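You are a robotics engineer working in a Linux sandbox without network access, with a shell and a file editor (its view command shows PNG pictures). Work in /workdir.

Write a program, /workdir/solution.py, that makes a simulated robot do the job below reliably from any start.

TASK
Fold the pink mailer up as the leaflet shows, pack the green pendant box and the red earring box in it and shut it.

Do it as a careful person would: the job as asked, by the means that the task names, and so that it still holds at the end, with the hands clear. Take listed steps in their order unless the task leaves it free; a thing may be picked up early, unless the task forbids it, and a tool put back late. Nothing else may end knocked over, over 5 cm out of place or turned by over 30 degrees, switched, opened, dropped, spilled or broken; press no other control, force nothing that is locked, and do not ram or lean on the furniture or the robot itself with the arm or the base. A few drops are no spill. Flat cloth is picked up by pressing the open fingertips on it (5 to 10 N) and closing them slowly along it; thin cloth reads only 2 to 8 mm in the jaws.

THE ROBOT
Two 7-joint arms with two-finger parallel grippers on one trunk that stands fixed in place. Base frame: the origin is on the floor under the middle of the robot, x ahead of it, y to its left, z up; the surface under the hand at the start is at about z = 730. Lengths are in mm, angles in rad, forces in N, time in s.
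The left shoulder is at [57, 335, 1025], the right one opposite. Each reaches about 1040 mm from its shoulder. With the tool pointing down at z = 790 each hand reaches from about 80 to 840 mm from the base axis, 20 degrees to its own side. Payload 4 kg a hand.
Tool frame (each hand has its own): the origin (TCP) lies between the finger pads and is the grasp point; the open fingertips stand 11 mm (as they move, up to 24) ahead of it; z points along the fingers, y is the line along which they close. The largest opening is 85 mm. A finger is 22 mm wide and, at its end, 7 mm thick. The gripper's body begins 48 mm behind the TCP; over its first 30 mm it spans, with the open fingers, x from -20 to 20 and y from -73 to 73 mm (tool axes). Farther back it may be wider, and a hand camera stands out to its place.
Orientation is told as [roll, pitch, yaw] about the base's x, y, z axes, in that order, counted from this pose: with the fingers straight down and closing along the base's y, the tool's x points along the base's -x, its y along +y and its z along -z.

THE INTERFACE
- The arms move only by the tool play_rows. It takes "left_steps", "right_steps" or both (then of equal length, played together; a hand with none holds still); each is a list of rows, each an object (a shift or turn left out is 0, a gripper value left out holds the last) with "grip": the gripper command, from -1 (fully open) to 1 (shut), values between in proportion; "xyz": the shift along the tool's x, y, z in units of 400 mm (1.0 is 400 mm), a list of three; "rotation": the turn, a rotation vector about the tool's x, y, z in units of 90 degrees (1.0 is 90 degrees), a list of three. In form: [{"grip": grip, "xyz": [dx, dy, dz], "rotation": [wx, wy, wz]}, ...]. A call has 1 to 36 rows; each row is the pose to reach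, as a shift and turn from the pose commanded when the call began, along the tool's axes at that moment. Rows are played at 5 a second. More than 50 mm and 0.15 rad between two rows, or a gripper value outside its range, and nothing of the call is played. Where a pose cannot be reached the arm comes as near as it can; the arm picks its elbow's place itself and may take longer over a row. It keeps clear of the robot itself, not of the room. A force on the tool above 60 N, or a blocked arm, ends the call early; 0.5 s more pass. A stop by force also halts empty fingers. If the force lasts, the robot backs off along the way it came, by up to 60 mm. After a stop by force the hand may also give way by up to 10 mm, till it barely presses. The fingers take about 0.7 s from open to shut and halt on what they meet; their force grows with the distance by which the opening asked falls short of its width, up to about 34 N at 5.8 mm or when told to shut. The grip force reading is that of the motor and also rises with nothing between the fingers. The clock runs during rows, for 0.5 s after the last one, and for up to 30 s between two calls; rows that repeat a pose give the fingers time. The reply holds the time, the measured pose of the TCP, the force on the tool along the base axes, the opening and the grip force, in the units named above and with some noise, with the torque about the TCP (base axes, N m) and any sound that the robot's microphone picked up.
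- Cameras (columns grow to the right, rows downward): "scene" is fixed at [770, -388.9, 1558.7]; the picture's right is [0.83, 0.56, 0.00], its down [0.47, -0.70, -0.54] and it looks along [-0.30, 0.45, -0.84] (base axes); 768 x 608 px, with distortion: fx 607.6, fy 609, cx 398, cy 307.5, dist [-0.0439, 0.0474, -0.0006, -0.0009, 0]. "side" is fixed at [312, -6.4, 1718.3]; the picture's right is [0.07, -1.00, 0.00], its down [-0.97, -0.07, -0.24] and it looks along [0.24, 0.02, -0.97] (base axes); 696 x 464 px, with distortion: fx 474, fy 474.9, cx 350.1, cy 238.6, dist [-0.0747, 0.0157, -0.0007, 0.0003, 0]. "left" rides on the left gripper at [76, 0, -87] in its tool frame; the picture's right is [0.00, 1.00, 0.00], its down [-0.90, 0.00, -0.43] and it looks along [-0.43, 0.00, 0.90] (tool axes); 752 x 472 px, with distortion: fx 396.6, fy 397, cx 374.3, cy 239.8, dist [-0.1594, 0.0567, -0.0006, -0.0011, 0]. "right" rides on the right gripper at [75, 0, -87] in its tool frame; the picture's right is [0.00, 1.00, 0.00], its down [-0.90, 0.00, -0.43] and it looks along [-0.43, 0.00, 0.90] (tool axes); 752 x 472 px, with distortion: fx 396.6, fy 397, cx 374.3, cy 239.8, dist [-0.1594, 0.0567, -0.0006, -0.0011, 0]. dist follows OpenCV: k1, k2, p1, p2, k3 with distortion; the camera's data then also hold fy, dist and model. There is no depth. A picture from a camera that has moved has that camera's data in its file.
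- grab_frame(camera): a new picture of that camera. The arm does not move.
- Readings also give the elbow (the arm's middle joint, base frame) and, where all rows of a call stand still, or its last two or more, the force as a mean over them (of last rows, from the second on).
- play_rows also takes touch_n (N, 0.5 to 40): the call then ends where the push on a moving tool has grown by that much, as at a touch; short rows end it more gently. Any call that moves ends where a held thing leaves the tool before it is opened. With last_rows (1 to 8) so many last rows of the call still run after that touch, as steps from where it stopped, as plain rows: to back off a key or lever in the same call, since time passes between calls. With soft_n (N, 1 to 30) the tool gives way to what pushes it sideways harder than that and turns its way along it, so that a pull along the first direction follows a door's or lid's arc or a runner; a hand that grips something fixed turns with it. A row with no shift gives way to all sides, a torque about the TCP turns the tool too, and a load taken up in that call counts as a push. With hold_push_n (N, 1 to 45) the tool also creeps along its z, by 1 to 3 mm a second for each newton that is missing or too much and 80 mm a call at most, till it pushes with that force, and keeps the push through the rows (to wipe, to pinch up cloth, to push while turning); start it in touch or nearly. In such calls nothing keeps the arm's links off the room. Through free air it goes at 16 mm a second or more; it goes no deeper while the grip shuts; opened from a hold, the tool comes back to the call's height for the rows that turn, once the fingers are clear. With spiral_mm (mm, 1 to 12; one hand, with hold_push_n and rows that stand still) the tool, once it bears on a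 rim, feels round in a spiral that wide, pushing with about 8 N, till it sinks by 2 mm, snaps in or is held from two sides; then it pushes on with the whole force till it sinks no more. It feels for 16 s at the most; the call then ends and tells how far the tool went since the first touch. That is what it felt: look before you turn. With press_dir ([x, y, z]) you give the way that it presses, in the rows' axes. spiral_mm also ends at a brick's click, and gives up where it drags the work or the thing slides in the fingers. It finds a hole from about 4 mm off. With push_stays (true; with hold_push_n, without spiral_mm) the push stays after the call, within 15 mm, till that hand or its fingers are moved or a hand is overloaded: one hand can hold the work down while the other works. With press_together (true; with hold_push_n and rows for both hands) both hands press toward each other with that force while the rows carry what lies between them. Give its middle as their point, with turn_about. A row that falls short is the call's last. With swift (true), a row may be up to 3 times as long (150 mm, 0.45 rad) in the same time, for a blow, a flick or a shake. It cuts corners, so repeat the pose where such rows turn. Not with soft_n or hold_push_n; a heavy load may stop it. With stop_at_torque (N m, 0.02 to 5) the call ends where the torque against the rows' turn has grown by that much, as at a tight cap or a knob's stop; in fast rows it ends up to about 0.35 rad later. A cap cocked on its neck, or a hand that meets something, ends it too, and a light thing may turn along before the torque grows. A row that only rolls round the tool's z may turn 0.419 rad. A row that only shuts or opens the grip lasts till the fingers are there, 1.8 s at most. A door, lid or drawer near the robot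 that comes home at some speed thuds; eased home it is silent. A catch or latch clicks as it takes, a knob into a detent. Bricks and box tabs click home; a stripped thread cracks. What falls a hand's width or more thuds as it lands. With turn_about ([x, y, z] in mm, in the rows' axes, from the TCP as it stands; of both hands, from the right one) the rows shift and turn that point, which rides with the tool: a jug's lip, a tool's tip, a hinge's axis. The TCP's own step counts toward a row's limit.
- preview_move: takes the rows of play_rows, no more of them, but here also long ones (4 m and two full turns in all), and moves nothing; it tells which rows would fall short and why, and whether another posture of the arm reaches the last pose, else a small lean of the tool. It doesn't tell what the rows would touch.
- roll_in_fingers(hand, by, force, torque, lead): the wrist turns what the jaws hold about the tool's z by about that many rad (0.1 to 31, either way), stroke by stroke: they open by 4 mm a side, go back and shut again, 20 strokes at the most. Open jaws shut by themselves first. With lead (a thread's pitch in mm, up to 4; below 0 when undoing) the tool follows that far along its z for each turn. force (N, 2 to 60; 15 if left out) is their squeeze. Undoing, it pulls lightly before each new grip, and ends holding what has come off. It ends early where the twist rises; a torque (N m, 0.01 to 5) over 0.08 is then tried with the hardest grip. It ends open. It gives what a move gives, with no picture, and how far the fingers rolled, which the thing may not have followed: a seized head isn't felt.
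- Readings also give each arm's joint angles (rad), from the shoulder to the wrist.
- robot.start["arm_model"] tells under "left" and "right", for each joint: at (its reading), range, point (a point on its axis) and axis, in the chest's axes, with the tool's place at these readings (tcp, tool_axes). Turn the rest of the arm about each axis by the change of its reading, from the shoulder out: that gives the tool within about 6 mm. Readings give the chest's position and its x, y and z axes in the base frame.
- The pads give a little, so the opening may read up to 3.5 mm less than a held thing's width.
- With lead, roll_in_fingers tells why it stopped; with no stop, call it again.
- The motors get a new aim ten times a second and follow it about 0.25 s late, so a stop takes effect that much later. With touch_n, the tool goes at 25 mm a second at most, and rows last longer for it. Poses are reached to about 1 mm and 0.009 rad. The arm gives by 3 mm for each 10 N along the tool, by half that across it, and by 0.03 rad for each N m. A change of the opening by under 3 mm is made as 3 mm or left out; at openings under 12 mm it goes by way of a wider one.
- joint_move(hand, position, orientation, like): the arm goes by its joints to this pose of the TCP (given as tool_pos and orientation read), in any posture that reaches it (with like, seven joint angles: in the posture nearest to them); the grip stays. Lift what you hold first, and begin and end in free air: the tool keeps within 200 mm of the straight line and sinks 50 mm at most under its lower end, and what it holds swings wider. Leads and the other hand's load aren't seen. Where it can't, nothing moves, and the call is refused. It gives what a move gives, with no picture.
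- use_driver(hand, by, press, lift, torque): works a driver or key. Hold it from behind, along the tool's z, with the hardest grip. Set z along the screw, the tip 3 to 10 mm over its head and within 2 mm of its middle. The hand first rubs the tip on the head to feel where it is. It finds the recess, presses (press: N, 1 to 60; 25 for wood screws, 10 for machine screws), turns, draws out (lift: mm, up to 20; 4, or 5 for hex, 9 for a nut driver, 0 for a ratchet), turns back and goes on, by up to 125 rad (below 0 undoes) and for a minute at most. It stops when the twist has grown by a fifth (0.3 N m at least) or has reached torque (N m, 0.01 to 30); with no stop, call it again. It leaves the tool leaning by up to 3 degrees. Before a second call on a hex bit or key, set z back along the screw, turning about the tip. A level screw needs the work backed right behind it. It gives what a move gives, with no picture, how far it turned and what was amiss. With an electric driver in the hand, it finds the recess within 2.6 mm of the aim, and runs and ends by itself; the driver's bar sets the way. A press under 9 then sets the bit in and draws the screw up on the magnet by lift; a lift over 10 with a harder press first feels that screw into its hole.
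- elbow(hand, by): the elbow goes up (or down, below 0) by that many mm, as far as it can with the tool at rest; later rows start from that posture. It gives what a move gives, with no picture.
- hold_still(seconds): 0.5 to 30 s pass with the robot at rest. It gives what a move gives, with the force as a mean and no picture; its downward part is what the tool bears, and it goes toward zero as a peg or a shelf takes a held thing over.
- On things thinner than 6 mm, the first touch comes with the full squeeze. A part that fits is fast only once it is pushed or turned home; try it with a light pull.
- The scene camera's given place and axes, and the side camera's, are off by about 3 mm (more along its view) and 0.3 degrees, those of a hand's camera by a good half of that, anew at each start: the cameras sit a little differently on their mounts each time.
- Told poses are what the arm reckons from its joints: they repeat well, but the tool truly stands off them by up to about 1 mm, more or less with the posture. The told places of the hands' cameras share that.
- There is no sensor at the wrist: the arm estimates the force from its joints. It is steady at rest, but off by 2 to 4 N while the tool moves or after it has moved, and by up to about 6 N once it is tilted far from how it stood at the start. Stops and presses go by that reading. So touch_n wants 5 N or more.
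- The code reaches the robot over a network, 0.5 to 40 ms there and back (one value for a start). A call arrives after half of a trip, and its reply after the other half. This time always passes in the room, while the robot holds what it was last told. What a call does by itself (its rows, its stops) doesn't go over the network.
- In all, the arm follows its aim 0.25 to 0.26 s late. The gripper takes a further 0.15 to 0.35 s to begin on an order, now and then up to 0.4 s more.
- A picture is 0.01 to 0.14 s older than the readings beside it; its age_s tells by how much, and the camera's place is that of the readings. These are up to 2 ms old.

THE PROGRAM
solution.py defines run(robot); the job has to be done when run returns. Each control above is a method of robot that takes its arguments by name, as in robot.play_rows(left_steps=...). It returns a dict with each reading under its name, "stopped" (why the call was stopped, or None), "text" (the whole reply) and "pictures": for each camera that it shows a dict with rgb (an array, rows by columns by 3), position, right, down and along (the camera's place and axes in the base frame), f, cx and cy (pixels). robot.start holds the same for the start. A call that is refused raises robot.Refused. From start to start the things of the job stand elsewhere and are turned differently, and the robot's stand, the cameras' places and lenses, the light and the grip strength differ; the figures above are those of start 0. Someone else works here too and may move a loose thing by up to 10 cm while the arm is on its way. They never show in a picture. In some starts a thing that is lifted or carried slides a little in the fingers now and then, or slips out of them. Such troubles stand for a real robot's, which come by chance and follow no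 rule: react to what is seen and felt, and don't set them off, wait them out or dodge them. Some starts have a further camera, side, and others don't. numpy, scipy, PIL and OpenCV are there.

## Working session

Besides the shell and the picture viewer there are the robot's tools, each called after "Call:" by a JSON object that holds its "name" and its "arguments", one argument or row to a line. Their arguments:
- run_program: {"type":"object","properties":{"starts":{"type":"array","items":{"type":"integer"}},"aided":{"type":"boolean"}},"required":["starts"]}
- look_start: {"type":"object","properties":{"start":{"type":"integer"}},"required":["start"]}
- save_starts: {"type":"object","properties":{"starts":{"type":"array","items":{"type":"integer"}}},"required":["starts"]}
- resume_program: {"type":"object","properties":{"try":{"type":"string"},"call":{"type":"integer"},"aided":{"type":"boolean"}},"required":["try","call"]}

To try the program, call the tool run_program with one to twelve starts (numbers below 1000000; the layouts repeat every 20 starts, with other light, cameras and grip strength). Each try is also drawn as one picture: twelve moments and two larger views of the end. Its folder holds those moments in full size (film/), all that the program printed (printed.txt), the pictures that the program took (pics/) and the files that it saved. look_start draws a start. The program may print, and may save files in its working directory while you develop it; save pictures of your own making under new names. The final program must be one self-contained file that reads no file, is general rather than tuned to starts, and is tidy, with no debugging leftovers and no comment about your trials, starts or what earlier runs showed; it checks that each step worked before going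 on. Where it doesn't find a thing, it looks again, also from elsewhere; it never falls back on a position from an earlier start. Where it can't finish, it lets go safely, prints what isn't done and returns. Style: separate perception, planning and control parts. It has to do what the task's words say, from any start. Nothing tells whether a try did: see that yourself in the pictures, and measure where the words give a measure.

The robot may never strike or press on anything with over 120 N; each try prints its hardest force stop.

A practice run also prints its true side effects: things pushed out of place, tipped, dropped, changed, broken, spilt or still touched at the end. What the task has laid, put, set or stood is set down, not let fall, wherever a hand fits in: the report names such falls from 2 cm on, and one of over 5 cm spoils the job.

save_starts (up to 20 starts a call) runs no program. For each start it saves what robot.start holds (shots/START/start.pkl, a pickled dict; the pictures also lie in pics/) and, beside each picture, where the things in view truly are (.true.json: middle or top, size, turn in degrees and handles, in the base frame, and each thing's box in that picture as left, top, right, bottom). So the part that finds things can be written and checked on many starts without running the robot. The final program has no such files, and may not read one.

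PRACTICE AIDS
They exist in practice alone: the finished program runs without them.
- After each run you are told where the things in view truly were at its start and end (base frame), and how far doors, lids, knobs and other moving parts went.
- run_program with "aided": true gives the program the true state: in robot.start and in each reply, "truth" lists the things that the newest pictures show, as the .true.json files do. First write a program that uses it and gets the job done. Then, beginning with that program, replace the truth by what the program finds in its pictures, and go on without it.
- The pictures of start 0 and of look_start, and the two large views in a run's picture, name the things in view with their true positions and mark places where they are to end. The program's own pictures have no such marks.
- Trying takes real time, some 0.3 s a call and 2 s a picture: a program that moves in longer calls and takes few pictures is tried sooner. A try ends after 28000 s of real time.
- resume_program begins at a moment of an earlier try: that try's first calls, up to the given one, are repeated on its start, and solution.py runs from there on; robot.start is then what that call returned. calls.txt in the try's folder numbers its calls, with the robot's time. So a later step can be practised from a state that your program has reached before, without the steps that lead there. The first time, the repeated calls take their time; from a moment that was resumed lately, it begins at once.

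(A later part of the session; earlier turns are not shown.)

```bash
cd /workdir/dev; sed -n 1,280p e_steps.py
```

```text
# ---------------------------------------------------------------- the job

TABLE_MIDDLE = vec(-40, 520, 0)
OTHER_VIEWS = (vec(60, 560, 0), vec(-140, 440, 0), vec(180, 500, 0), vec(-140, 560, 0), vec(0, 400, 0))
NEAREST_VIEW, NEAREST_EDGE, MOST_PACKING_LEAN = 380.0, 228.0, 20.0
GOES, ROUNDS = 3, 9

# Folds as (least, usual, most).
RAISED, STANDING, SQUARE, TUCKING = (45, 58, 100), (76, 88, 100), (72, 88, 104), (55, 74, 92)
AJAR, ROLLED, SHUT, TUCKED = (22, 40, 80), (74, 90, 91), (85, 91, 92), (55, 88, 92)
BENT, TURNED_IN, SPLAYED = (-90, 14, 120), (-90, 87, 120), (-90, -14, 10)


class Station:
    """Keeps track of where things are, and takes the hands to them and back to where they can look."""

    def __init__(self, hands, eyes):
        self.hands, self.eyes = hands, eyes
        self.mailer, self.boxes, self.sighted = state_at(TABLE_MIDDLE), {}, set()
        self.clutter = self.flat_place = self.folding_place = None
        self.seated, self.clicks_before = set(), {}

    @property
    def place(self):
        return place_of(self.mailer)

    @property
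    def locked(self):
        """The folds that the seated sides fix."""
        folds = {"outer wall": 89.6, "strip": 93.0, "inner wall": 86.5, "front ear": 89.5, "back ear": 89.5}
        locked = {f"{side} {name}": fold for side in self.seated for name, fold in folds.items()}
        return {**locked, "front wall": 89.5, "back wall": 89.5} if len(self.seated) == 2 else locked

    def at(self, hand, pose, place=None):
        """A pose of the hands' ways as that hand's pose in the bench frame."""
        return placed(hand, pose.mirrored(SIGN[hand]), self.place if place is None else place)

    def follow(self, hand, poses, **options):
        self.hands.move(hand, *[self.at(hand, pose) for pose in poses], **options)

    def views(self, centre, pose=lookout(), stagger=0.0):
        """Takes both hands up to their lookouts over that point; gives their pictures. With the left one
        nearer to the robot by some stagger, no wall is seen edge-on by both."""
        ways = {}
        for hand in SIGN:
            y = max(centre[1], NEAREST_VIEW) - stagger * (hand == LEFT)
            start, goal = self.hands.aim[hand], self.at(hand, pose, (centre[0], y, 0))
            ways[hand] = [start.at_height(max(start.tip[2], OVER_WALLS)), goal.but(twist=start.twist, opening=start.opening),
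                          goal.but(twist=start.twist), goal]
        self.hands.move_both(ways)
        self.hands.settle()
        return self.eyes.take(*SIGN)

    def survey(self):
        """Finds the blank and the boxes and picks the places to work at."""
        pictures = self.eyes.first_pictures()
        self.turn_to({hand: pose.but(twist=-180 * SIGN[hand]) for hand, pose in self.hands.aim.items()})
        for elsewhere in OTHER_VIEWS:
            guess = self.eyes.search_mailer(state_at(TABLE_MIDDLE), pictures, 380, 180)
            views = [view for pose in (lookout(-180), lookout()) for view in self.views(place_of(guess) + vec(0, 30, 0), pose)]
            blank = self.eyes.calibrate(guess, views)
            if blank is not None:
                break
            pictures = self.views(elsewhere) + self.eyes.take(*self.eyes.fixed)
        else:
            raise Trouble("the mailer is not to be seen")
        self.mailer = blank
        for box in (GREEN_BOX, RED_BOX):
            self.locate(box, pictures + views)
        self.clutter = self.eyes.clutter(views, blank, self.boxes.values())
        self.flat_place, self.folding_place = work_places(self.clutter)

    def locate(self, box, pictures):
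        """Searches the whole table for a box, in these pictures and then from elsewhere."""
        for elsewhere in OTHER_VIEWS:
            place = self.eyes.find_box(box, pictures, TABLE_MIDDLE + vec(90, 40, 0), 380)
            if place is not None:
                self.boxes[box] = place
                return
            pictures = self.views(elsewhere) + self.eyes.take(*self.eyes.fixed)
        raise Trouble(f"the {box.name} is not to be seen")

    def look(self, hinges):
        """Finds the mailer's place, the folds of these hinges (each with its greatest one), and the boxes anew."""
        for shift in ((0, 0), (0, -35), (50, 20), (-50, 20)):
            pictures = self.views(self.place[:2] + shift, low_lookout() if "lid" in hinges else lookout(), stagger=70)
            mailer = self.eyes.follow_mailer(self.mailer, pictures, hinges, self.locked)
            if mailer is not None:
                break
        else:
            raise Trouble("the mailer is not to be seen")
        self.mailer = mailer
        seen = {box: self.eyes.find_box(box, pictures, place, 130) for box, place in self.boxes.items()}
        self.sighted = {box for box, place in seen.items() if place is not None}
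        self.boxes.update({box: seen[box] for box in self.sighted})

    def confirm(self):
        if self.eyes.has_moved(self.mailer, self.eyes.take(*SIGN)):
            raise Mishap("the mailer is not where it was")

    def turn_to(self, goals):
        """Turns hands where they are and takes them to these poses in the bench frame."""
        ways = {}
        for hand, goal in goals.items():
            ready = self.hands.aim[hand].but(opening=goal.opening)
            ways[hand] = [ready, ready.but(twist=goal.twist), goal]
        self.hands.move_both(ways)

    def waiting_pose(self, hand):
        x = max((place[0] for place in (self.place, self.flat_place, self.folding_place)), key=lambda x: x * SIGN[hand])
        return self.at(hand, aside(), (x, self.folding_place[1], 0))

    def approach(self, goals):
        """Takes the hands from their lookouts to these poses, or aside, and checks that the mailer has stayed."""
        self.turn_to({hand: self.at(hand, goals[hand]) if hand in goals else self.waiting_pose(hand) for hand in SIGN})
        self.confirm()

    def hold_down(self, hand, way, force):
        self.follow(hand, way[:-1] + [way[-1].shifted(z=2)], pace=20)
        self.hands.press(hand, force)
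        self.confirm()

    def withdraw(self):
        """Frees both hands from wherever they are, so that they can go straight up to their lookouts."""
        for hand in SIGN:
            try:
                self.hands.back_out(hand)
                pose = self.hands.aim[hand]
                if pose.tip[1] > self.place[1] + 30 and SIGN[hand] * (pose.tip[0] - self.place[0]) < 200:
                    out = pose.but(tip=(self.place[0] + 200 * SIGN[hand], *pose.tip[1:]))
                    self.hands.move(hand, out, out.at_height(250), pace=20)
            except Mishap as mishap:
                print(f"While withdrawing the {hand} hand: {mishap}.")


class Folder(Station):
    """The steps that fold the mailer. Each is told how many goes at it have failed before."""

    def lift_edge(self, hand, first, second, direction):
        """Takes up the edge of a panel that lies flat; the direction is the one toward its hinge."""
        self.follow(hand, [second[0].at_height(20), second[0]], pace=20)
        toward_hinge = spin(self.mailer["yaw"]) @ (direction * (SIGN[hand], 1, 1))
        self.hands.push_along(hand, [self.at(hand, pose) for pose in first], toward_hinge, 11)
        self.follow(hand, [second[0].at_height(30), second[0]], pace=15)
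        self.follow(hand, second[1:], pace=4)

    def push_round(self, hand, way, seconds=5):
        """Takes a panel along to the end of the way, lets its crease set and eases it back."""
        self.follow(hand, way, pace=10, firm=True)
        self.hands.wait(seconds)
        self.follow(hand, way[-2:-7:-1], pace=15)

    def room_in_front(self):
        """How much farther from the robot the flat blank lies than a hand needs to take up its front edge."""
        return min(self.at(hand, front_lifting_ways(0)[1][0]).tip[1] for hand in SIGN) - NEAREST_EDGE

    def drag_away(self):
        """Drags the flat blank away from the robot. It follows the fingers about half of the way."""
        self.approach({RIGHT: blank_hold().at_height(60)})
        self.hold_down(RIGHT, [blank_hold()], 20)
        self.hands.drag(RIGHT, min(2 * (12 - self.room_in_front()), 110))
        self.hands.ease(RIGHT)

    def raise_front_wall(self, failed):
        def poses(option):
            hand, side_lean = option
            ways = front_lifting_ways(side_lean)
            return [(hand, self.at(hand, pose)) for way in ways for pose in way] + [(OTHER[hand], self.at(OTHER[hand], blank_hold()))]

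        hands = (RIGHT, LEFT) if self.mailer["yaw"] > 12 else (LEFT, RIGHT)
        hand, side_lean = easiest([(hand, lean) for lean in (0, 12, 22) for hand in hands], poses)
        first, second, fold = front_lifting_ways(side_lean)
        self.approach({hand: second[0].at_height(60), OTHER[hand]: blank_hold().at_height(60)})
        self.hold_down(OTHER[hand], [blank_hold()], 42)
        self.lift_edge(hand, first, second, vec(0, 1, 0))
        self.follow(hand, fold, pace=8)
        self.hands.wait(2 + 3 * failed)
        self.follow(hand, fold[-2::-1] + [fold[0].shifted(y=-15)], pace=15)
        self.hands.ease(OTHER[hand])

    def pinch_front_wall(self, hand, pinch, other_goals=()):
        wide = pinch.but(opening=60, squeeze=False).shifted(y=-8, z=4)
        self.approach({hand: wide.backed(75), **dict(other_goals)})
        self.follow(hand, [wide] + [pinch.but(opening=30, squeeze=False)] * 2 + [pinch] * 5, pace=20)
        if self.hands.opening(hand) < 1:
            raise Mishap("the fingers missed the front wall")
        self.mailer["front wall"] = 90 + pinch.lean[1]
        self.confirm()

    def release_front_wall(self, hand, pinch):
        free = pinch.but(opening=60, squeeze=False).shifted(y=-6, z=4)
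        self.follow(hand, [pinch] + [free] * 4 + [free.backed(60)], pace=20)

    def choose_pinch(self, other_poses=lambda hand, swing: []):
        """The hand, its swing and its pose for sliding the mailer, such that these poses are reached too."""
        def poses(option):
            hand, swing = option
            return [(hand, self.at(hand, front_pinch(0, wall, swing), place))
                    for place in (self.place, self.folding_place)] + other_poses(hand, swing)

        wall = np.clip(self.mailer["front wall"], 78, 90)
        hand, swing = easiest([(hand, swing) for swing in (0, 15, 30) for hand in SIGN], poses)
        return hand, swing, front_pinch(0, wall, swing)

    def slide(self, hand, pinch, goal):
        way = [self.at(hand, pinch.shifted(z=4), place) for place in np.linspace(self.place, goal, 7)]
        self.hands.move(hand, *way, self.at(hand, pinch, goal), pace=12, turning=3)
        self.mailer.update(zip(PLACE, goal))

    def slide_back(self):
        hand, _, pinch = self.choose_pinch()
        self.pinch_front_wall(hand, pinch)
        self.slide(hand, pinch, self.folding_place)
        self.release_front_wall(hand, pinch)

    def raise_back_wall(self, failed):
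        """Tips the floor over by the front wall while the other hand keeps the lid on the table."""
        def poses(hand, swing):
            way = [front_pinch(0, 78, swing)] + tipping_ways(swing)[0]
            return [(hand, self.at(hand, pose, self.flat_place)) for pose in way] + [(OTHER[hand], self.at(OTHER[hand], hold, self.flat_place))]

        hold = lid_hold()
        hand, swing, pinch = self.choose_pinch(poses)
        holder, (over, back, down) = OTHER[hand], tipping_ways(swing)
        self.pinch_front_wall(hand, pinch)
        self.slide(hand, pinch, self.flat_place)
        self.turn_to({holder: self.at(holder, hold.at_height(OVER_WALLS))})
        self.hold_down(holder, [hold], 20)
        self.follow(hand, over, pace=12)
        self.hands.wait(5 + 3 * failed)
        self.follow(hand, back, pace=14)
        self.hands.ease(holder)
        self.follow(holder, [hold.shifted(x=20, z=25), hold.shifted(x=150, z=50)], pace=25)
        self.follow(hand, down, pace=14)
        self.slide(hand, down[-1], self.folding_place)
        self.release_front_wall(hand, front_pinch(0, 72, swing))
        self.hands.move(holder, self.hands.aim[holder].at_height(220))

    def overbend_walls(self, failed):
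        """Folds the front and the back wall so far that they stay nearly upright."""
        def poses(side_lean):
            return [(LEFT, self.at(LEFT, pose)) for way in ways_to_walls(side_lean, self.mailer["back wall"]) for pose in way]

        side_lean, last = easiest((12, 17, 22), poses), OVERBEND + 3 * failed
        to_front, to_lid, to_back, away = ways_to_walls(side_lean, self.mailer["back wall"])
        self.approach({LEFT: to_front[0], RIGHT: side_hold().at_height(60)})
        self.hold_down(RIGHT, [side_hold()], 42)
        if self.mailer["front wall"] < STANDING[0]:
            way = overbending_way(1, side_lean, last)
            self.follow(LEFT, to_front[1:], pace=20)
            self.push_round(LEFT, way, 7)
            self.follow(LEFT, [way[1].at_height(OVER_WALLS)], pace=25)
        if self.mailer["back wall"] < STANDING[0]:
            self.follow(LEFT, to_lid, pace=40)
            self.follow(LEFT, to_back, pace=12)
            self.push_round(LEFT, overbending_way(-1, side_lean, last), 7)
            self.follow(LEFT, away, pace=25)
        self.hands.ease(RIGHT)
        self.mailer.update({ear: SPLAYED[1] for ear in MAILER.panels if ear.endswith("ear")})

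    def fold_ears(self, hand, failed):
        beside = ear_way(1, 150)[0].but(tip=(150, -30, 26))
        self.approach({hand: beside.at_height(OVER_WALLS), OTHER[hand]: floor_hold_way()[0]})
        self.hold_down(OTHER[hand], floor_hold_way(), 36)
        for way_in, ear in ((1, "front ear"), (-1, "back ear")):
            if self.mailer[f"{hand} {ear}"] < SQUARE[0]:
                way = ear_way(way_in, 156 + 4 * failed)
                self.follow(hand, [beside, way[0].shifted(x=52, y=18 * -way_in, z=12)], pace=25)
                self.push_round(hand, way)
                self.follow(hand, [way[-6].shifted(x=45, z=12)], pace=16)
        if self.mailer[f"{OTHER[hand]} back ear"] > SQUARE[0]:
            way = squaring_way()
            self.follow(hand, way[:2], pace=25)
            self.follow(hand, way[2:] * 4, pace=5)
            self.follow(hand, way[1::-1], pace=20)
        self.follow(hand, [beside], pace=30)
        self.hands.ease(OTHER[hand])
```

```bash
cd /workdir/dev; sed -n 280,530p e_steps.py; cat dev_log.py
```

```text
    def crease_side(self, hand, failed):
        """Raises a side and breaks the crease between its outer wall and the strip along its top."""
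        first, second, arc, leave = side_lifting_ways()
        flat = self.mailer[f"{hand} outer wall"] < 25
        self.approach({hand: second[0].at_height(OVER_WALLS) if flat else leave[-1], OTHER[hand]: floor_hold_way()[0]})
        self.hold_down(OTHER[hand], floor_hold_way(), 42)
        if flat:
            self.lift_edge(hand, first, second, vec(-1, 0, 0))
            self.follow(hand, arc, pace=7)
            self.hands.wait(3)
            self.follow(hand, leave, pace=16)
        ready = strip_clamp(38, 26, 50, out=12)
        self.follow(hand, [ready.backed(85), ready], pace=20)
        self.follow(hand, [strip_clamp(50, 18, 24, 6), strip_clamp(65, 10, 20, 4), strip_clamp(80, 10, 16)], pace=7)
        self.follow(hand, [strip_clamp(80, 10)] * 2)
        if self.hands.opening(hand) < 1:
            raise Mishap("the fingers missed the side")
        self.follow(hand, [strip_clamp(outer, lean, push=push) for outer, lean, push in
                           ((65, 6, 0), (50, 0, 2), (35, -8, 5), (22, -18, 9), (16, -27, 11))], pace=6, firm=True)
        self.mailer[f"{hand} strip"] = 52
        self.hands.wait(5 + 2 * failed)
        self.follow(hand, [strip_clamp(30, -25, push=2), strip_clamp(42, -20), strip_clamp(50, -16)], pace=7)
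        self.follow(hand, [strip_clamp(50, -16, 60, 8), strip_clamp(50, -8, 60, 70), over_side()], pace=15)
        self.hands.ease(OTHER[hand])

    def roll_side(self, hand, failed):
        """Rolls a side over the ears and seats its tabs in the floor's slots."""
        way, rolled = rolling_way(), self.mailer[f"{hand} outer wall"] > ROLLED[0]
        if rolled:
            way = [way[5].at_height(OVER_WALLS)] + way[5:]
        else:
            self.seated.discard(hand)
            self.clicks_before[hand] = self.hands.clicks
        clicks = self.clicks_before.setdefault(hand, self.hands.clicks)
        self.pinch_front_wall(OTHER[hand], wall_hold(), {hand: way[0] if rolled else over_side()})
        self.follow(hand, way[:1], pace=20)
        self.follow(hand, way[1:], pace=8)
        self.follow(hand, [side_squeeze(opening) for opening in (24, 18, 12, 9.4, 9.4)])
        self.follow(hand, [side_squeeze(9.4, -10)] * 3, pace=3, firm=True)
        eased, top = side_squeeze(9.4, 7), Pose((75, SIDE_Y, 74), 0, (0, -3))
        loose = eased.but(opening=30, squeeze=False)
        self.follow(hand, [eased, loose], pace=8)
        self.follow(hand, [loose.at_height(85)], pace=25)
        self.mailer[f"{hand} strip"] = 75
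        if rolled or self.hands.clicks > clicks:
            self.follow(hand, [top.at_height(85), top], pace=25)
            self.follow(hand, [top.at_height(54)] * 3, pace=4, firm=True)
            self.follow(hand, [top], pace=14)
            if self.hands.clicks > clicks:
                self.seated.add(hand)
        self.release_front_wall(OTHER[hand], wall_hold())

    def fold_flap_and_left_wing(self, failed):
        """The left hand folds them while the right one clamps the lid."""
        flap, wing, ready = flap_way(132 + 3 * failed), wing_way(3, 160 + 4 * failed), lid_clamp(50).backed(100)
        self.approach({RIGHT: ready.shifted(x=80), LEFT: flap[0].shifted(x=90, z=45)})
        self.follow(RIGHT, [ready, lid_clamp(50), lid_clamp(20), lid_clamp(), lid_clamp()], pace=20)
        if self.hands.opening(RIGHT) < 1:
            raise Mishap("the fingers missed the lid")
        if self.mailer["flap"] < TUCKING[0]:
            self.follow(LEFT, [flap[0].shifted(z=45), flap[0]], pace=30)
            self.push_round(LEFT, flap)
            self.follow(LEFT, [flap[4].shifted(z=25), flap[4].shifted(x=150, z=25)], pace=30)
        if self.mailer["left wing"] < SQUARE[0]:
            self.follow(LEFT, [wing[0].shifted(x=60, z=100), wing[0].shifted(x=50, z=40), wing[0]], pace=30)
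            self.push_round(LEFT, wing)
            self.follow(LEFT, [wing[4].shifted(x=40)], pace=20)
        self.follow(RIGHT, [lid_clamp(30), lid_clamp(50).backed(20), ready, ready.shifted(x=60)], pace=20)

    def fold_right_wing(self, failed):
        """The right hand folds it while the left one bears on a packed box."""
        wing, hold = wing_way(7, 160 + 4 * failed), load_hold_way()
        self.approach({LEFT: hold[0].shifted(x=30, z=30), RIGHT: wing[0].shifted(x=100, y=15, z=60)})
        self.hold_down(LEFT, hold, 38)
        self.follow(RIGHT, [wing[0].shifted(x=60, y=15, z=20), wing[0]], pace=25)
        self.push_round(RIGHT, wing)
        self.follow(RIGHT, [wing[4].shifted(x=40)], pace=20)
        self.hands.ease(LEFT)
        self.follow(LEFT, hold[-2::-1], pace=25)

    def shut_lid(self, failed):
        """The right hand tucks the flap in and presses the lid home; the left one backs the mailer."""
        lid = np.clip(UPRIGHT - self.mailer["lid"], 45, UPRIGHT)
        top, stop, (lower, tuck, press) = lid_straddle(lid, 70), backstop(), shutting_ways(lid)
        self.approach({RIGHT: top.shifted(z=50), LEFT: stop.shifted(x=170, y=25, z=90)})
        self.follow(RIGHT, [top.shifted(z=8)], pace=20)
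        self.follow(RIGHT, lower, pace=8)
        self.follow(LEFT, [stop.shifted(x=150, y=25, z=50), stop.shifted(y=25, z=10), stop], pace=25)
        for pose in tuck + press:
            self.follow(RIGHT, [pose], pace=5, firm=True)
        self.hands.wait(5 + 2 * failed)
        self.follow(RIGHT, [press[-1].shifted(z=60)], pace=12)
        self.follow(LEFT, [stop.shifted(y=25, z=10), stop.shifted(x=100, y=25, z=100)], pace=25)


class Packer(Folder):
    """The steps in which the right hand moves a box."""

    def rooms(self):
        return rooms_needed(self.mailer, self.flat_place, self.folding_place)

    def corridor(self, pose, height):
        """The pose shifted into the free lane to the right of the mailer."""
        return pose.but(tip=(max(pose.tip[0], self.place[0] + 235), pose.tip[1], height))

    def pick(self, box):
        """Takes a box from where it is seen to stand and lifts it; gives the grip in the box's frame. The
        fingers square up a box that is turned further than the wrist can follow."""
        def grips():
            place = (*self.boxes[box][:2], min(grip_turn(box, self.boxes[box], self.clutter), 20))
            lean = easiest((5, 15, 25, 35), lambda lean: [(RIGHT, placed(RIGHT, box_grip(box, lean), place).backed(50))])
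            held = placed(RIGHT, box_grip(box, lean), place)
            return box_grip(box, lean), held, held.but(opening=box.width + 20, squeeze=False)

        _, _, wide = grips()
        view = wide.but(lean=(0, -25)).backed(130)
        self.turn_to({LEFT: self.waiting_pose(LEFT), RIGHT: self.at(RIGHT, aside(), (*self.place[:2], 0))})
        self.hands.move(RIGHT, self.corridor(view, 150), view)
        for near in (False, True, True, True):
            if near:
                self.hands.move(RIGHT, wide.backed(55), pace=25)
            expected, seen = self.boxes[box], self.eyes.find_box(box, self.eyes.take(RIGHT), self.boxes[box], 130)
            if seen is None:
                self.withdraw()
                self.locate(box, self.views(self.place) + self.eyes.take(*self.eyes.fixed))
                raise Mishap(f"the {box.name} is not where it was")
            self.boxes[box] = seen
            grip, held, wide = grips()
            if near and np.linalg.norm((seen - expected)[:2]) < 8:
                break
        self.hands.move(RIGHT, wide.backed(25), wide, held, held, pace=15)
        if abs(self.hands.opening(RIGHT) - box.width) > 6:
            raise Mishap(f"the fingers missed the {box.name}")
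        self.hands.move(RIGHT, held.at_height(CARRYING_HEIGHT), pace=20, carrying=True)
        return grip

    def set_down(self, box, pose):
        self.hands.move(RIGHT, pose.backed(14), pace=15, carrying=True)
        self.hands.move(RIGHT, pose.backed(-3), touch_n=5, carrying=True)
        free = self.hands.aim[RIGHT].but(opening=box.width + 5, squeeze=False)
        self.hands.move(RIGHT, free, free, free.backed(30), free.backed(85), pace=15)

    def park(self, box, grip=None):
        """Puts a box where it is out of the way and within easy reach."""
        grip = grip or self.pick(box)
        others = [place for other, place in self.boxes.items() if other is not box]
        goal = parking_place(self.clutter, self.rooms(), self.boxes[box], others)
        put = placed(RIGHT, grip, goal)
        self.hands.move(RIGHT, put.at_height(CARRYING_HEIGHT), pace=25, carrying=True)
        self.set_down(box, put)
        self.boxes[box] = goal
        self.hands.move(RIGHT, self.corridor(self.hands.aim[RIGHT], 180), self.at(RIGHT, aside(), (*self.place[:2], 0)))

    def pack(self, box, side, failed):
        grip = self.pick(box)
        if np.linalg.norm(grip.lean) > MOST_PACKING_LEAN:
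            self.park(box, grip)
            grip = self.pick(box)
        beside, *way, berth = packing_way(grip, side)
        self.hands.move(RIGHT, self.corridor(self.hands.aim[RIGHT], CARRYING_HEIGHT), self.at(RIGHT, beside), pace=30, carrying=True)
        self.confirm()
        self.follow(RIGHT, way, pace=25, carrying=True)
        self.set_down(box, self.at(RIGHT, berth))
        self.boxes[box] = vec(*self.at(RIGHT, berth).tip[:2], self.mailer["yaw"])

    def is_packed(self, box):
        return box in self.sighted and within([(self.place, ((-56, 56, -36, 36),))], *self.boxes[box][:2])


Step = namedtuple("Step", "name action folds check", defaults=[lambda: True])


class Job(Packer):
    """Goes through the leaflet's steps, and looks after each whether it has worked."""

    def __init__(self, hands, eyes):
        super().__init__(hands, eyes)
        self.steps = [Step("raising the front wall", self.raise_front_wall, {"front wall": RAISED}),
                      Step("raising the back wall", self.raise_back_wall, {"back wall": RAISED, "front wall": RAISED}),
                      Step("setting both walls upright", self.overbend_walls, {"back wall": STANDING, "front wall": STANDING})]
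        for side in (RIGHT, LEFT):
            self.steps.append(Step(f"folding the {side} ears in", partial(self.fold_ears, side),
                                   {f"{side} front ear": SQUARE, f"{side} back ear": SQUARE}))
        for side in (LEFT, RIGHT):
            outer, inner = f"{side} outer wall", f"{side} inner wall"
            self.steps += [Step(f"raising the {side} side", partial(self.crease_side, side), {outer: AJAR, inner: BENT}),
                           Step(f"rolling the {side} side into its slots", partial(self.roll_side, side),
                                {outer: ROLLED, inner: TURNED_IN}, partial(self.seated.__contains__, side))]
        for box, side in ((GREEN_BOX, -1), (RED_BOX, 1)):
            self.steps.append(Step(f"packing the {box.name}", partial(self.pack, box, side), {}, partial(self.is_packed, box)))
        self.steps += [Step("folding the flap and the left wing", self.fold_flap_and_left_wing, {"left wing": SQUARE, "flap": TUCKING}),
                       Step("folding the right wing", self.fold_right_wing, {"right wing": SQUARE}),
                       Step("shutting the lid", self.shut_lid, {"lid": SHUT, "flap": TUCKED})]

    def do(self):
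        self.survey()
        while self.steps:
            self.perform(self.steps[0])
            del self.steps[0]

    def hindrance(self):
        """What has to be put right before the next step, as a function that does so, or None."""
        if len(self.seated) < 2:
            for box, place in self.boxes.items():
                if within(self.rooms(), *place[:2], np.hypot(box.width, box.length) / 2 + 4):
                    return partial(self.park, box)
        if self.mailer["front wall"] < RAISED[0] and self.mailer["back wall"] < RAISED[0] and self.room_in_front() < 0:
            return self.drag_away
        astray = np.abs(self.place - self.folding_place) > (12, 15, 5)
        if astray.any() and self.mailer["back wall"] > RAISED[0] and self.mailer["lid"] < 20:
            return self.slide_back
        return None

    def perform(self, step):
        failed = 0
        for _ in range(ROUNDS):
            chore = self.hindrance()
            try:
                if chore:
                    chore()
                else:
                    step.action(failed)
                    self.mailer.update({hinge: usual for hinge, (_, usual, _) in step.folds.items()})
                    failed += 1
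            except Mishap as mishap:
                print(f"While {step.name}: {mishap}.")
                self.withdraw()
            self.look({} if chore else {hinge: most for hinge, (_, _, most) in step.folds.items()})
            if step.check() and all(self.mailer[hinge] >= least for hinge, (least, _, _) in step.folds.items()):
                return
            if failed == GOES:
                break
        raise Trouble(f"{step.name} did not work")


def run(robot):
    job = Job(Hands(robot), Eyes(robot))
    try:
        job.do()
    except (Trouble, Mishap) as trouble:
        job.withdraw()
        print(f"Stopped: {trouble}. Not done: {', '.join(step.name for step in job.steps)}.")
    else:
        print("The mailer is folded, packed and shut.")


import pickle, sys, time
NAMES = {'front wall': 'front wall', 'back wall': 'back wall', 'lid': 'lid', 'tuck flap': 'flap'}
for _s in SIGN:
    for _a, _b in (('front ear',) * 2, ('back ear',) * 2, ('outer wall',) * 2, ('wall top', 'strip'), ('inner wall',) * 2, ('lid wing', 'wing')): NAMES[f'{_s} {_a}'] = f'{_s} {_b}'
ab = lambda n: {'front wall': 'front', 'back wall': 'back'}.get(n) or (''.join(w[0] for w in n.replace(' wall', '').split()).upper() if ' ' in n else n)
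fmt = lambda v, d=0: ','.join(f'{x:.{d}f}' for x in v)
LOG = open('log.txt', 'w', buffering=1)
def log(*a): print(*a, file=LOG)
def where():
    f, out = sys._getframe(2), []
    while f:
        if f.f_code.co_name not in ('do', 'perform', 'call', 'play', 'move', 'move_both', 'follow', 'run', 'g', '<listcomp>', '<dictcomp>', 'take', 'note') and f.f_globals is globals(): out.append((f.f_code.co_name, f.f_lineno))
        f = f.f_back
    return f'{out[-1][0]}:{out[-1][1]}' + ('/' + out[0][0] if len(out) > 1 else '') if out else '?'
class Spy:
    def __init__(s, robot):
        s.r, s.start, s.Refused, s.truth, s.fresh, s.n, s.prev, s.job, s.pics, s.lastplace = robot, robot.start, robot.Refused, {}, {}, 0, {}, None, 0, {}; s.note(robot.start)
    def note(s, r):
        t = r.get('truth')
        if t:
            if isinstance(t, dict): t = t.get('things', [])
            s.fresh = {x['name']: x for x in t}; s.truth.update(s.fresh)
        s.t = r.get('t', getattr(s, 't', 0))
        return r
    def angles(s): return {NAMES[n[12:]]: t['now'] for n, t in s.truth.items() if n.startswith('pink mailer ') and n[12:] in NAMES}
    def place(s, n='pink mailer'):
        if n not in s.truth: return vec(0, 0, 0)
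        t = s.truth[n]; return vec(*from_base(t['centre'])[:2], (t['yaw'] + 270) % 360 - 180)
    def state(s): return state_at(s.place(), s.angles())
    def __getattr__(s, n):
        f = getattr(s.r, n)
        def g(**k):
            r = s.note(f(**k)); s.n += 1
            if n == 'grab_frame': s.pics += 1; return r
            ex = [l[:110] for l in r.get('text', '').split('\n') if any(w in l for w in ('heard', 'short', 'reach'))]
            P = s.place(); R = spin(-P[2]); o = ''
            for h in SIGN:
                if n == 'hold_still' or h + '_steps' in k or abs(r[h + '_ft_force'][2]) > 8:
                    a = TO_BENCH @ Rotation.from_euler('xyz', r[h + '_orientation']).as_matrix() @ np.diag([-1., 1, -1]); w = min(max(r[h + '_width'], 0), 85)
                    o += f" {h[0].upper()}[{fmt(R @ (from_base(r[h + '_tool_pos']) + a[:, 2] * tip_reach(w) - vec(*P[:2], 0)))}|{fmt(R @ TO_BENCH @ r[h + '_ft_force'])}|w{w:.0f}|j{fmt(np.degrees(r[h + '_joint angles'])[[2, 6]])}]"
            ch = {m: a for m, a in sorted(s.angles().items()) if abs(a - s.prev.get(m, 0)) > 1.5}; s.prev.update(ch)
            o += ' ' + ' '.join(f'{ab(m)}={a:.0f}' for m, a in ch.items())
            for m in ('pink mailer', GREEN_BOX.name, RED_BOX.name):
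                if m in s.truth and np.abs(s.place(m) - s.lastplace.get(m, 999)).max() > 1.5:
                    s.lastplace[m] = s.place(m); o += f" @{m[0]}{fmt(s.place(m))}" + (f" z{s.truth[m]['centre'][2] - 730:.0f}" if m[0] != 'p' else '') + (f" tilt{s.truth[m]['tilt']}" if s.truth[m]['tilt'] else '')
            log(f'#{s.n} t{s.t:.0f} {where()}{o}' + (f" STOP {r['stopped'][:75]}" if r.get('stopped') else '') + (f' {ex}' if ex else ''))
            return r
        return g
class DevEyes(Eyes):
    """logs perception against the truth; with HELP it hands out the truth where perception is off"""
    def __init__(s, spy): Eyes.__init__(s, spy); s.spy, s.records, s.aided = spy, [], bool(spy.truth); s.help = HELP and s.aided
    def first_pictures(s):
        P = Eyes.first_pictures(s)
        for p in P: p.no = (0, p.camera)
        return P
    def take(s, *cameras):
        out = []
        for c in cameras: p = Eyes.take(s, c)[0]; p.no = (s.spy.pics, c); out.append(p)
        return out
    def record(s, kind, pictures, **k):
        s.records.append(dict(kind=kind, n=s.spy.n, where=where(), pics=[p.no for p in pictures], truth=dict(s.spy.state()), fresh=list(s.spy.fresh), offsets=dict(s.offsets),
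                              boxes={b.name: s.spy.place(b.name) for b in (GREEN_BOX, RED_BOX)}, **k))
        pickle.dump(s.records, open('records.pkl', 'wb'))
    def calibrate(s, blank, pictures):
        s.record('calibrate', pictures, state=dict(blank)); got = Eyes.calibrate(s, blank, pictures)
        log('  CAL', None if got is None else fmt(place_of(got) - s.spy.place(), 1), [fmt(o, 2) for o in s.offsets.values()])
        return got
    def follow_mailer(s, state, pictures, hinges, locked):
        t0 = time.process_time(); s.record('follow', pictures, state=dict(state), hinges=dict(hinges), locked=dict(locked)); got = Eyes.follow_mailer(s, state, pictures, hinges, locked); T = s.spy.state()
        if got is None: log('  LOOK none'); return T if s.help else None
        e = place_of(got) - place_of(T); bad = [m for m in list(MAILER.panels)[1:] if abs(got[m] - T[m]) > 7]
        log(f'  LOOK err {fmt(e, 1)} sup {Fit(MAILER, got, pictures, s.offsets).support():.2f}', ' '.join(f'{ab(m)}={got[m]:.0f}/{T[m]:.0f}' for m in dict.fromkeys([*hinges, *bad])), f'{time.process_time() - t0:.1f}s')
        if s.help:
            if np.abs(e).max() > 3.5: got.update(zip(PLACE, place_of(T))); print('SUB place', s.spy.n, fmt(e, 1))
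            for m in hinges:
                if abs(got[m] - T[m]) > 5 and 'inner' not in m and abs(got[m] - T[m]) > 9: print('SUB', s.spy.n, ab(m), round(got[m]), round(T[m])); got[m] = T[m]
            for m in bad:
                if m not in hinges: got[m] = T[m]
        return got
    def has_moved(s, state, pictures):
        s.record('moved', pictures, state=dict(state)); got = Eyes.has_moved(s, state, pictures); e = place_of(state) - s.spy.place(); st = Fit(MAILER, state, pictures, s.offsets).strengths(within=9)
        log(f'  CONFIRM {got} err {fmt(e, 1)} n{len(st)} m{st.mean() if len(st) else 0:.2f}'); real = np.abs(e).max() > 6
        if s.help and real != got: print('SUB moved', s.spy.n, got, fmt(e)); return real
        return got
    def find_box(s, box, pictures, centre, reach):
        s.record('box', pictures, box=box.name, centre=centre, reach=reach); got = Eyes.find_box(s, box, pictures, centre, reach); T = s.spy.place(box.name); per = 90 if box is RED_BOX else 180
        e = None if got is None else vec(*(got - T)[:2], (got[2] - T[2] + per / 2) % per - per / 2)
        log('  BOX', box.name[:3], None if e is None else fmt(e, 1))
        if s.help and (e is None or np.abs(e[:2]).max() > 6 or abs(e[2]) > 10) and False and box.name in s.spy.truth and 'lid' not in where() and 'wing' not in where():
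            return T
        return got
class DevJob(Job):
    def perform(s, step):
        log('=====', step.name); Job.perform(s, step); print(f'ok {step.name} #{s.eyes.spy.n}') if VERBOSE else 0
    def survey(s):
        Job.survey(s); log('A', s.flat_place, 'B', s.folding_place); cv2.imwrite('clutter.png', cv2.resize((255 - s.clutter[::-1] * 255.).astype(np.uint8), None, fx=2, fy=2, interpolation=0))
        pickle.dump((s.clutter, s.flat_place, s.folding_place, dict(s.eyes.offsets)), open('survey.pkl', 'wb'))
HELP, VERBOSE, RESUME = False, False, None
def run(robot):
    spy = Spy(robot); job = DevJob(Hands(spy), DevEyes(spy))
    try:
        if RESUME:
            job.clutter, job.flat_place, job.folding_place, off = pickle.load(open(f'/workdir/runs/{RESUME[0]}/survey.pkl', 'rb')); job.eyes.offsets.update(off); job.seated = set(RESUME[2])
            job.eyes.take(*SIGN); job.mailer = spy.state(); job.boxes = {b: spy.place(b.name) for b in (GREEN_BOX, RED_BOX)}; job.look({}); del job.steps[:RESUME[1]]; job.survey = lambda: 0
        job.do()
    except (Trouble, Mishap) as trouble:
        job.withdraw(); print(f"Stopped: {trouble}. #{spy.n} t{spy.t:.0f}")
    else: print(f"Done #{spy.n} t{spy.t:.0f}")
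    if spy.truth: job.eyes.take(*SIGN); print(' '.join(f'{ab(m)}={a:.0f}' for m, a in sorted(spy.angles().items())), fmt(spy.place()))
```

```bash
cd /workdir/dev; cat p_see.py
```

```text
# ---------------------------------------------------------------- perception: the shapes of the things

CARD = 2.6


class Shape:
    """A thing of flat panels, each given as name: (parent, point on its hinge, hinge axis, outline) in the
    plane in which they all lie when unfolded. The first panel lies level at the given height."""

    def __init__(self, panels, colour, thickness=0.0, height=0.0, spacing=6.0):
        self.panels, self.colour, self.thickness, self.height = panels, colour, thickness, height
        outlines = [np.array(panel[3], float) for panel in panels.values()]
        self.corner = np.floor(np.vstack(outlines).min(axis=0)) - 4
        columns, rows = (np.vstack(outlines).max(axis=0) + 5 - self.corner).astype(int) * 2
        self.chart = np.full((rows, columns), -1, np.int16)
        for index, outline in enumerate(outlines):
            cv2.fillPoly(self.chart, [np.round((outline - self.corner) * 2).astype(np.int32)], index)
        rim = []
        for index, outline in enumerate(outlines):
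            sense = np.sign(cv2.contourArea(outline.astype(np.float32), oriented=True))
            for start, end in zip(outline, np.roll(outline, -1, axis=0)):
                count, (x, y) = int(np.linalg.norm(end - start) / spacing + 0.4), sense * unit(end - start)
                rim += [(*start + (end - start) * (step + 0.5) / count, 0, y, -x, 0, index) for step in range(count)]
        rim = np.array(rim)
        self.rim, self.outward, self.owner = rim[:, :3], rim[:, 3:6], rim[:, 6].astype(int)
        self.cut = self.panel_at(self.rim + 1.2 * self.outward) < 0

    def panel_at(self, points):
        """The number of the panel under each point of the unfolded plane, or -1."""
        cell = np.clip(np.round((points[..., :2] - self.corner) * 2), 0, np.array(self.chart.shape[::-1]) - 1).astype(int)
        return self.chart[cell[..., 1], cell[..., 0]]

    def frames(self, state):
        """The rotations and shifts that take each panel's middle plane to where it is."""
        frames = {}
        for name, (parent, point, axis, _) in self.panels.items():
            if parent is None:
                frames[name] = spin(state["yaw"]), vec(state["x"], state["y"], self.height + self.thickness / 2)
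            else:
                (axes, shift), fold, point = frames[parent], turn((*axis, 0), state[name]), vec(*point, 0)
                frames[name] = axes @ fold, axes @ (point - fold @ point) + shift
        return tuple(np.array(part) for part in zip(*frames.values()))

    def skin(self, state, spacing):
        """Points spread evenly over all panels."""
        rows, columns = np.mgrid[spacing:self.chart.shape[0]:2 * spacing, spacing:self.chart.shape[1]:2 * spacing]
        owner = self.chart[rows, columns]
        flat = np.dstack([columns / 2 + self.corner[0], rows / 2 + self.corner[1], 0 * rows])[owner >= 0]
        return carried(self.frames(state), owner[owner >= 0], flat)

    def crossings(self, frames, eye, points):
        """For each panel and point, at what share of the way from the eye to the point the line of sight
        meets that panel; inf where it passes it by."""
        axes, shifts = frames
        start = np.einsum("pi,pij->pj", eye - shifts, axes)[:, None]
        way = (points - eye) @ axes
        share = -start[..., 2] / np.where(np.abs(way[..., 2]) < 1e-6, 1e-6, way[..., 2])
        met = self.panel_at(start + share[..., None] * way) == np.arange(len(axes))[:, None]
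        return np.where(met & (share > 0), share, np.inf)

    def outline(self, frames, eye):
        """The rim points at which the thing's colour ends, as seen from the eye: their panels, where they
        lie on the unfolded face that is turned to the eye, and which way the colour ends in the room."""
        axes = frames[0][self.owner]
        sight = unit(carried(frames, self.owner, self.rim) - eye)
        facing = -np.sum(sight * axes[:, :, 2], axis=1)
        flat = self.rim + np.sign(facing)[:, None] * vec(0, 0, self.thickness / 2)
        points, outward = carried(frames, self.owner, flat), np.einsum("nij,nj->ni", axes, self.outward)
        across = unit(np.cross(np.cross(axes[:, :, 2], outward), sight))
        across *= np.sign(np.sum(across * outward, axis=1))[:, None]
        others = np.arange(len(frames[0]))[:, None] != self.owner
        inside, outside = (np.where(others, self.crossings(frames, eye, points + step * across), np.inf).min(axis=0)
                           for step in (-3, 3.5))
        cut_shows = self.cut & (np.sum(outward * sight, axis=1) < -0.55) & (outside > 1.01)
        usable = (inside > 0.995) & (np.abs(facing) > 0.17) & (np.isinf(outside) | cut_shows)
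        return self.owner[usable], flat[usable], across[usable]


def carried(frames, owner, flat):
    return np.einsum("nij,nj->ni", frames[0][owner], flat) + frames[1][owner]


def mailer_shape():
    def whole(half):
        return half + [(-x, y) for x, y in reversed(half) if x]

    panels = {
        "floor": (None, None, None, whole([(83, -54), (83, 54)])),
        "front wall": ("floor", (0, -54), (-1, 0), whole([(0, -108), (7, -111), (10, -118), (80, -118), (80, -54)])),
        "back wall": ("floor", (0, 54), (1, 0), whole([(80, 54), (80, 119)])),
        "lid": ("back wall", (0, 119), (1, 0), whole([(71.5, 119), (71.5, 223.6)])),
        "flap": ("lid", (0, 223.6), (1, 0), whole([(66.5, 223.6), (66.5, 261), (64, 271), (57, 278), (47, 280.5)]))}
    right_half = {
        "front ear": ("front wall", [(80, -57), (80, -116), (105, -115), (128, -101), (128, -61), (124, -57)]),
        "back ear": ("back wall", [(80, 57), (124, 57), (128, 61), (128, 102), (105, 116), (80, 117)]),
        "outer wall": ("floor", [(83, -55), (148.2, -55), (148.2, 55), (83, 55)]),
        "strip": ("outer wall", [(148.2, -51), (155, -51), (155, 51), (148.2, 51)]),
        "inner wall": ("strip", [(155, -51), (218.5, -48), (218.5, 48), (155, 51)]),
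        "wing": ("lid", [(71.5, 121.5), (84, 123), (95, 128), (105, 136), (115, 147), (126.5, 165), (126.5, 196), (71.5, 217)])}
    for side, sign in SIGN.items():
        for name, (parent, outline) in right_half.items():
            outline = [(sign * x, y) for x, y in outline]
            panels[f"{side} {name}"] = (parent if parent in panels else f"{side} {parent}", outline[0], (0, -sign), outline)
    return Shape(panels, "pink", CARD)


class Box(Shape):
    """A shut box: its top, with four sides folded down from it. Its colour ends a little short of its edges."""

    def __init__(self, name, colour, size):
        self.name, self.width, self.length, height = name, *size[:2], size[2] - 1
        corners = [vec(self.width - 2, self.length - 2) * corner / 2 for corner in ((-1, -1), (1, -1), (1, 1), (-1, 1))]
        panels = {"top": (None, None, None, corners)}
        for index, (start, end) in enumerate(zip(corners, corners[1:] + corners[:1])):
            down = unit(start + end) * height
            panels[f"side {index}"] = ("top", start, unit(end - start), [start, end, end + down, start + down])
        super().__init__(panels, colour, height=height, spacing=4.0)
        self.cut[:] = False

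    def state(self, place):
        return state_at(place, {name: 90.0 for name in self.panels})

    def probes(self):
        """Points of the foot and the top, which show its colour, and around it, which do not, with their weights."""
        rim, outward, up = self.rim[self.owner == 0], self.outward[self.owner == 0], vec(0, 0, self.height)
        points = np.vstack([rim * 0.9, rim * 0.9 + up, rim * 0.45 + up, rim + 16 * outward + up])
        return points, np.repeat([0.25, 0.4, 0.35, -1.0], len(rim)) / len(rim)


MAILER = mailer_shape()
GREEN_BOX = Box("green pendant box", "green", (50.0, 72.0, 20.0))
RED_BOX = Box("red earring box", "red", (46.0, 46.0, 22.0))


# ---------------------------------------------------------------- perception: pictures and fits

def ramp(values, low, high):
    return np.clip((values - low) / (high - low), 0, 1)


class Picture:
    """A camera's picture as maps of how well each pixel shows each colour, and the way from room to pixel."""

    def __init__(self, camera, data):
        self.camera, self.eye = camera, from_base(data["position"])
        self.axes = TO_BENCH @ np.column_stack([data["right"], data["down"], data["along"]])
        self.focal, self.centre = vec(data["f"], data.get("fy", data["f"])), vec(data["cx"], data["cy"])
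        self.distortion = data.get("dist", [0.0] * 5)
        red, green, blue = np.moveaxis(cv2.GaussianBlur(data["rgb"].astype(np.float32), (0, 0), 0.7), -1, 0)
        total = red + green + blue + 30
        magenta, warm = (red + blue - 2 * green) / total, (red - blue) / total
        brightness = total / np.percentile(total[::4, ::4], 80)
        black = (brightness < 0.3) & (np.abs(magenta) < 0.07) & (np.abs(warm) < 0.12)
        fingers = ndimage.maximum_filter(ndimage.minimum_filter(black, 7), 13)
        self.maps = {name: np.where(fingers, np.nan, values).astype(np.float32) for name, values in (
            ("pink", ramp(magenta, 0.0, 0.11) * ramp(warm, -0.02, 0.04)),
            ("red", ramp(magenta, 0.16, 0.23) * ramp(warm, 0.1, 0.18)),
            ("green", ramp(-magenta, 0.05, 0.17) * ramp(warm, -0.14, -0.1)))}
        coloured = (np.abs(magenta + 0.02) > 0.075) | (np.abs(warm - 0.04) > 0.16)
        self.maps["not table"] = (coloured | (brightness < np.interp(warm, (0.08, 0.14), (0.33, 0.7)))).astype(np.float32)

    def pixels(self, points, offsets):
        """Where points show, given the cameras' offsets from their told places (shift and small turn)."""
        offset = offsets[self.camera]
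        local = (points - self.eye) @ self.axes
        local = local + offset[:3] + np.cross(np.radians(offset[3:]), local)
        depth = np.maximum(local[..., 2], 1e-3)
        x, y = local[..., 0] / depth, local[..., 1] / depth
        k1, k2, p1, p2, k3 = self.distortion
        square = np.minimum(x * x + y * y, 2.0)
        bend = 1 + square * (k1 + square * (k2 + square * k3))
        return np.stack([x * bend + 2 * p1 * x * y + p2 * (square + 2 * x * x),
                         y * bend + 2 * p2 * x * y + p1 * (square + 2 * y * y)], axis=-1) * self.focal + self.centre

    def read(self, colour, pixels):
        """The colour's map at a table of pixels; nan where nothing is known."""
        pixels = np.clip(pixels, -9, 9999).astype(np.float32)
        return cv2.remap(self.maps[colour], pixels[..., 0], pixels[..., 1], cv2.INTER_LINEAR, borderValue=np.nan)


class Edges:
    """Where a shape's colour ends in a picture, within so many pixels of where its state says it should."""

    def __init__(self, shape, frames, picture, offsets, within):
        self.picture = picture
        owner, flat, across = shape.outline(frames, picture.eye)
        points = carried(frames, owner, flat)
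        pixels = picture.pixels(points, offsets)
        normals = unit(picture.pixels(points + across, offsets) - pixels)
        steps = np.arange(-within - 3, within + 4)
        lines = pixels[:, None] + steps[:, None] * normals[:, None]
        values = picture.read(shape.colour, lines) if len(lines) else np.zeros((0, len(steps)))
        known = np.isfinite(values[:, within:within + 7]).all(axis=1)
        drops = np.nan_to_num(values[:, :-4] + values[:, 1:-3] - values[:, 3:-1] - values[:, 4:]) / 2
        best = 1 + np.argmax((drops * np.exp(-(steps[2:-2] / (within + 1)) ** 2))[:, 1:-1], axis=1)
        before, peak, after = (np.take_along_axis(drops, best[:, None] + step, axis=1)[:, 0] for step in (-1, 0, 1))
        shift = steps[2:-2][best] + np.clip((after - before) / np.maximum(4 * peak - 2 * (before + after), 1e-3), -1, 1)
        self.owner, self.flat, self.normals = owner[known], flat[known], normals[known]
        self.found, self.strength = (pixels + shift[:, None] * normals)[known], ramp(peak, 0.12, 0.4)[known]

    def misses(self, frames, offsets):
        pixels = self.picture.pixels(carried(frames, self.owner, self.flat), offsets)
        return np.sum((pixels - self.found) * self.normals, axis=1)


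class Fit:
    """Brings a shape's state into line with pictures."""

    def __init__(self, shape, state, pictures, offsets):
        self.shape, self.state, self.pictures, self.offsets = shape, state.copy(), pictures, offsets.copy()

    def edges(self, within):
        frames = self.shape.frames(self.state)
        return [Edges(self.shape, frames, picture, self.offsets, within) for picture in self.pictures]

    def strengths(self, within=2):
        """How clearly each point of the outline is seen within so many pixels of where it should be."""
        return np.concatenate([edges.strength for edges in self.edges(within)])

    def support(self, within=2):
        strengths = self.strengths(within)
        return strengths.sum() / (len(strengths) + 2)

    def search(self, points, weights, centre, reach, yaws, cell):
        """Takes the place near the centre at which the weighted points show the colour best; gives how well."""
        count, margin = int(reach / cell), int(np.linalg.norm(points[:, :2], axis=1).max() / cell) + 2
        steps, size = np.arange(-count - margin, count + margin + 1) * cell, 2 * count + 1
        x, y = np.meshgrid(centre[0] + steps, centre[1] + steps)
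        levels, layers = np.round(points[:, 2] / 21) * 21, {}
        for level in set(levels):
            grid = np.dstack([x, y, np.full_like(x, level)])
            seen = np.array([picture.read(self.shape.colour, picture.pixels(grid, self.offsets)) for picture in self.pictures])
            mean = (np.nansum(seen, axis=0) + 0.03) / (np.isfinite(seen).sum(axis=0) + 0.1)
            layers[level] = ndimage.grey_closing(mean.astype(np.float32), int(16 / cell))
        best = -np.inf
        for yaw in yaws:
            cells = np.round((points @ spin(yaw).T)[:, :2] / cell).astype(int) + margin
            score = sum(np.float32(weight) * layers[level][row:row + size, column:column + size]
                        for (column, row), level, weight in zip(cells, levels, weights))
            if score.max() > best:
                row, column = np.unravel_index(score.argmax(), score.shape)
                best = score.max()
                self.state.update(x=x[0, column + margin], y=y[row + margin, 0], yaw=float(yaw))
        return best

    def scan(self, hinge, angles):
        """Takes the fold of a hinge at which most of the outline is seen; in doubt, the nearest one."""
        def score(angle):
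            self.state[hinge] = angle
            return np.sum(self.strengths(3) - 0.45) - 0.02 * abs(angle - expected)

        expected = self.state[hinge]
        self.state[hinge] = float(max(angles, key=score))

    def refine(self, freedom=(), cameras=(), widths=(12, 7, 4, 3)):
        """Shifts the place, the hinges that are given some freedom and these cameras' offsets till the
        outline lies on the edges."""
        names = {"x": 15, "y": 15, "yaw": 8, **dict(freedom)}
        spread = np.concatenate([list(names.values()), *[[1.0, 1.0, 1.3, 0.1, 0.1, 0.1]] * len(cameras)])
        first = np.concatenate([[self.state[name] for name in names], *[self.offsets[camera] for camera in cameras]])

        def misses(shares, found):
            values = first + shares * spread
            self.state.update(zip(names, values))
            self.offsets.update(zip(cameras, values[len(names):].reshape(-1, 6)))
            frames = self.shape.frames(self.state)
            return np.concatenate([edges.misses(frames, self.offsets) for edges in found])

        shares = np.zeros(len(spread))
        for within in widths:
            found = self.edges(within)
            strength = np.concatenate([edges.strength for edges in found])
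            miss = misses(shares, found)
            slopes = np.column_stack([(misses(shares + step, found) - miss) / 0.01 for step in 0.01 * np.eye(len(shares))])
            change = np.zeros(len(shares))
            for scale in (within / 2, within / 3, within / 3):
                weights = strength / (1 + ((miss + slopes @ change) / scale) ** 2) ** 2 / 8
                change = -np.linalg.solve(slopes.T * weights @ slopes + np.eye(len(shares)), slopes.T @ (weights * miss) + shares)
            shares = shares + change
            misses(shares, found)
        return self
```

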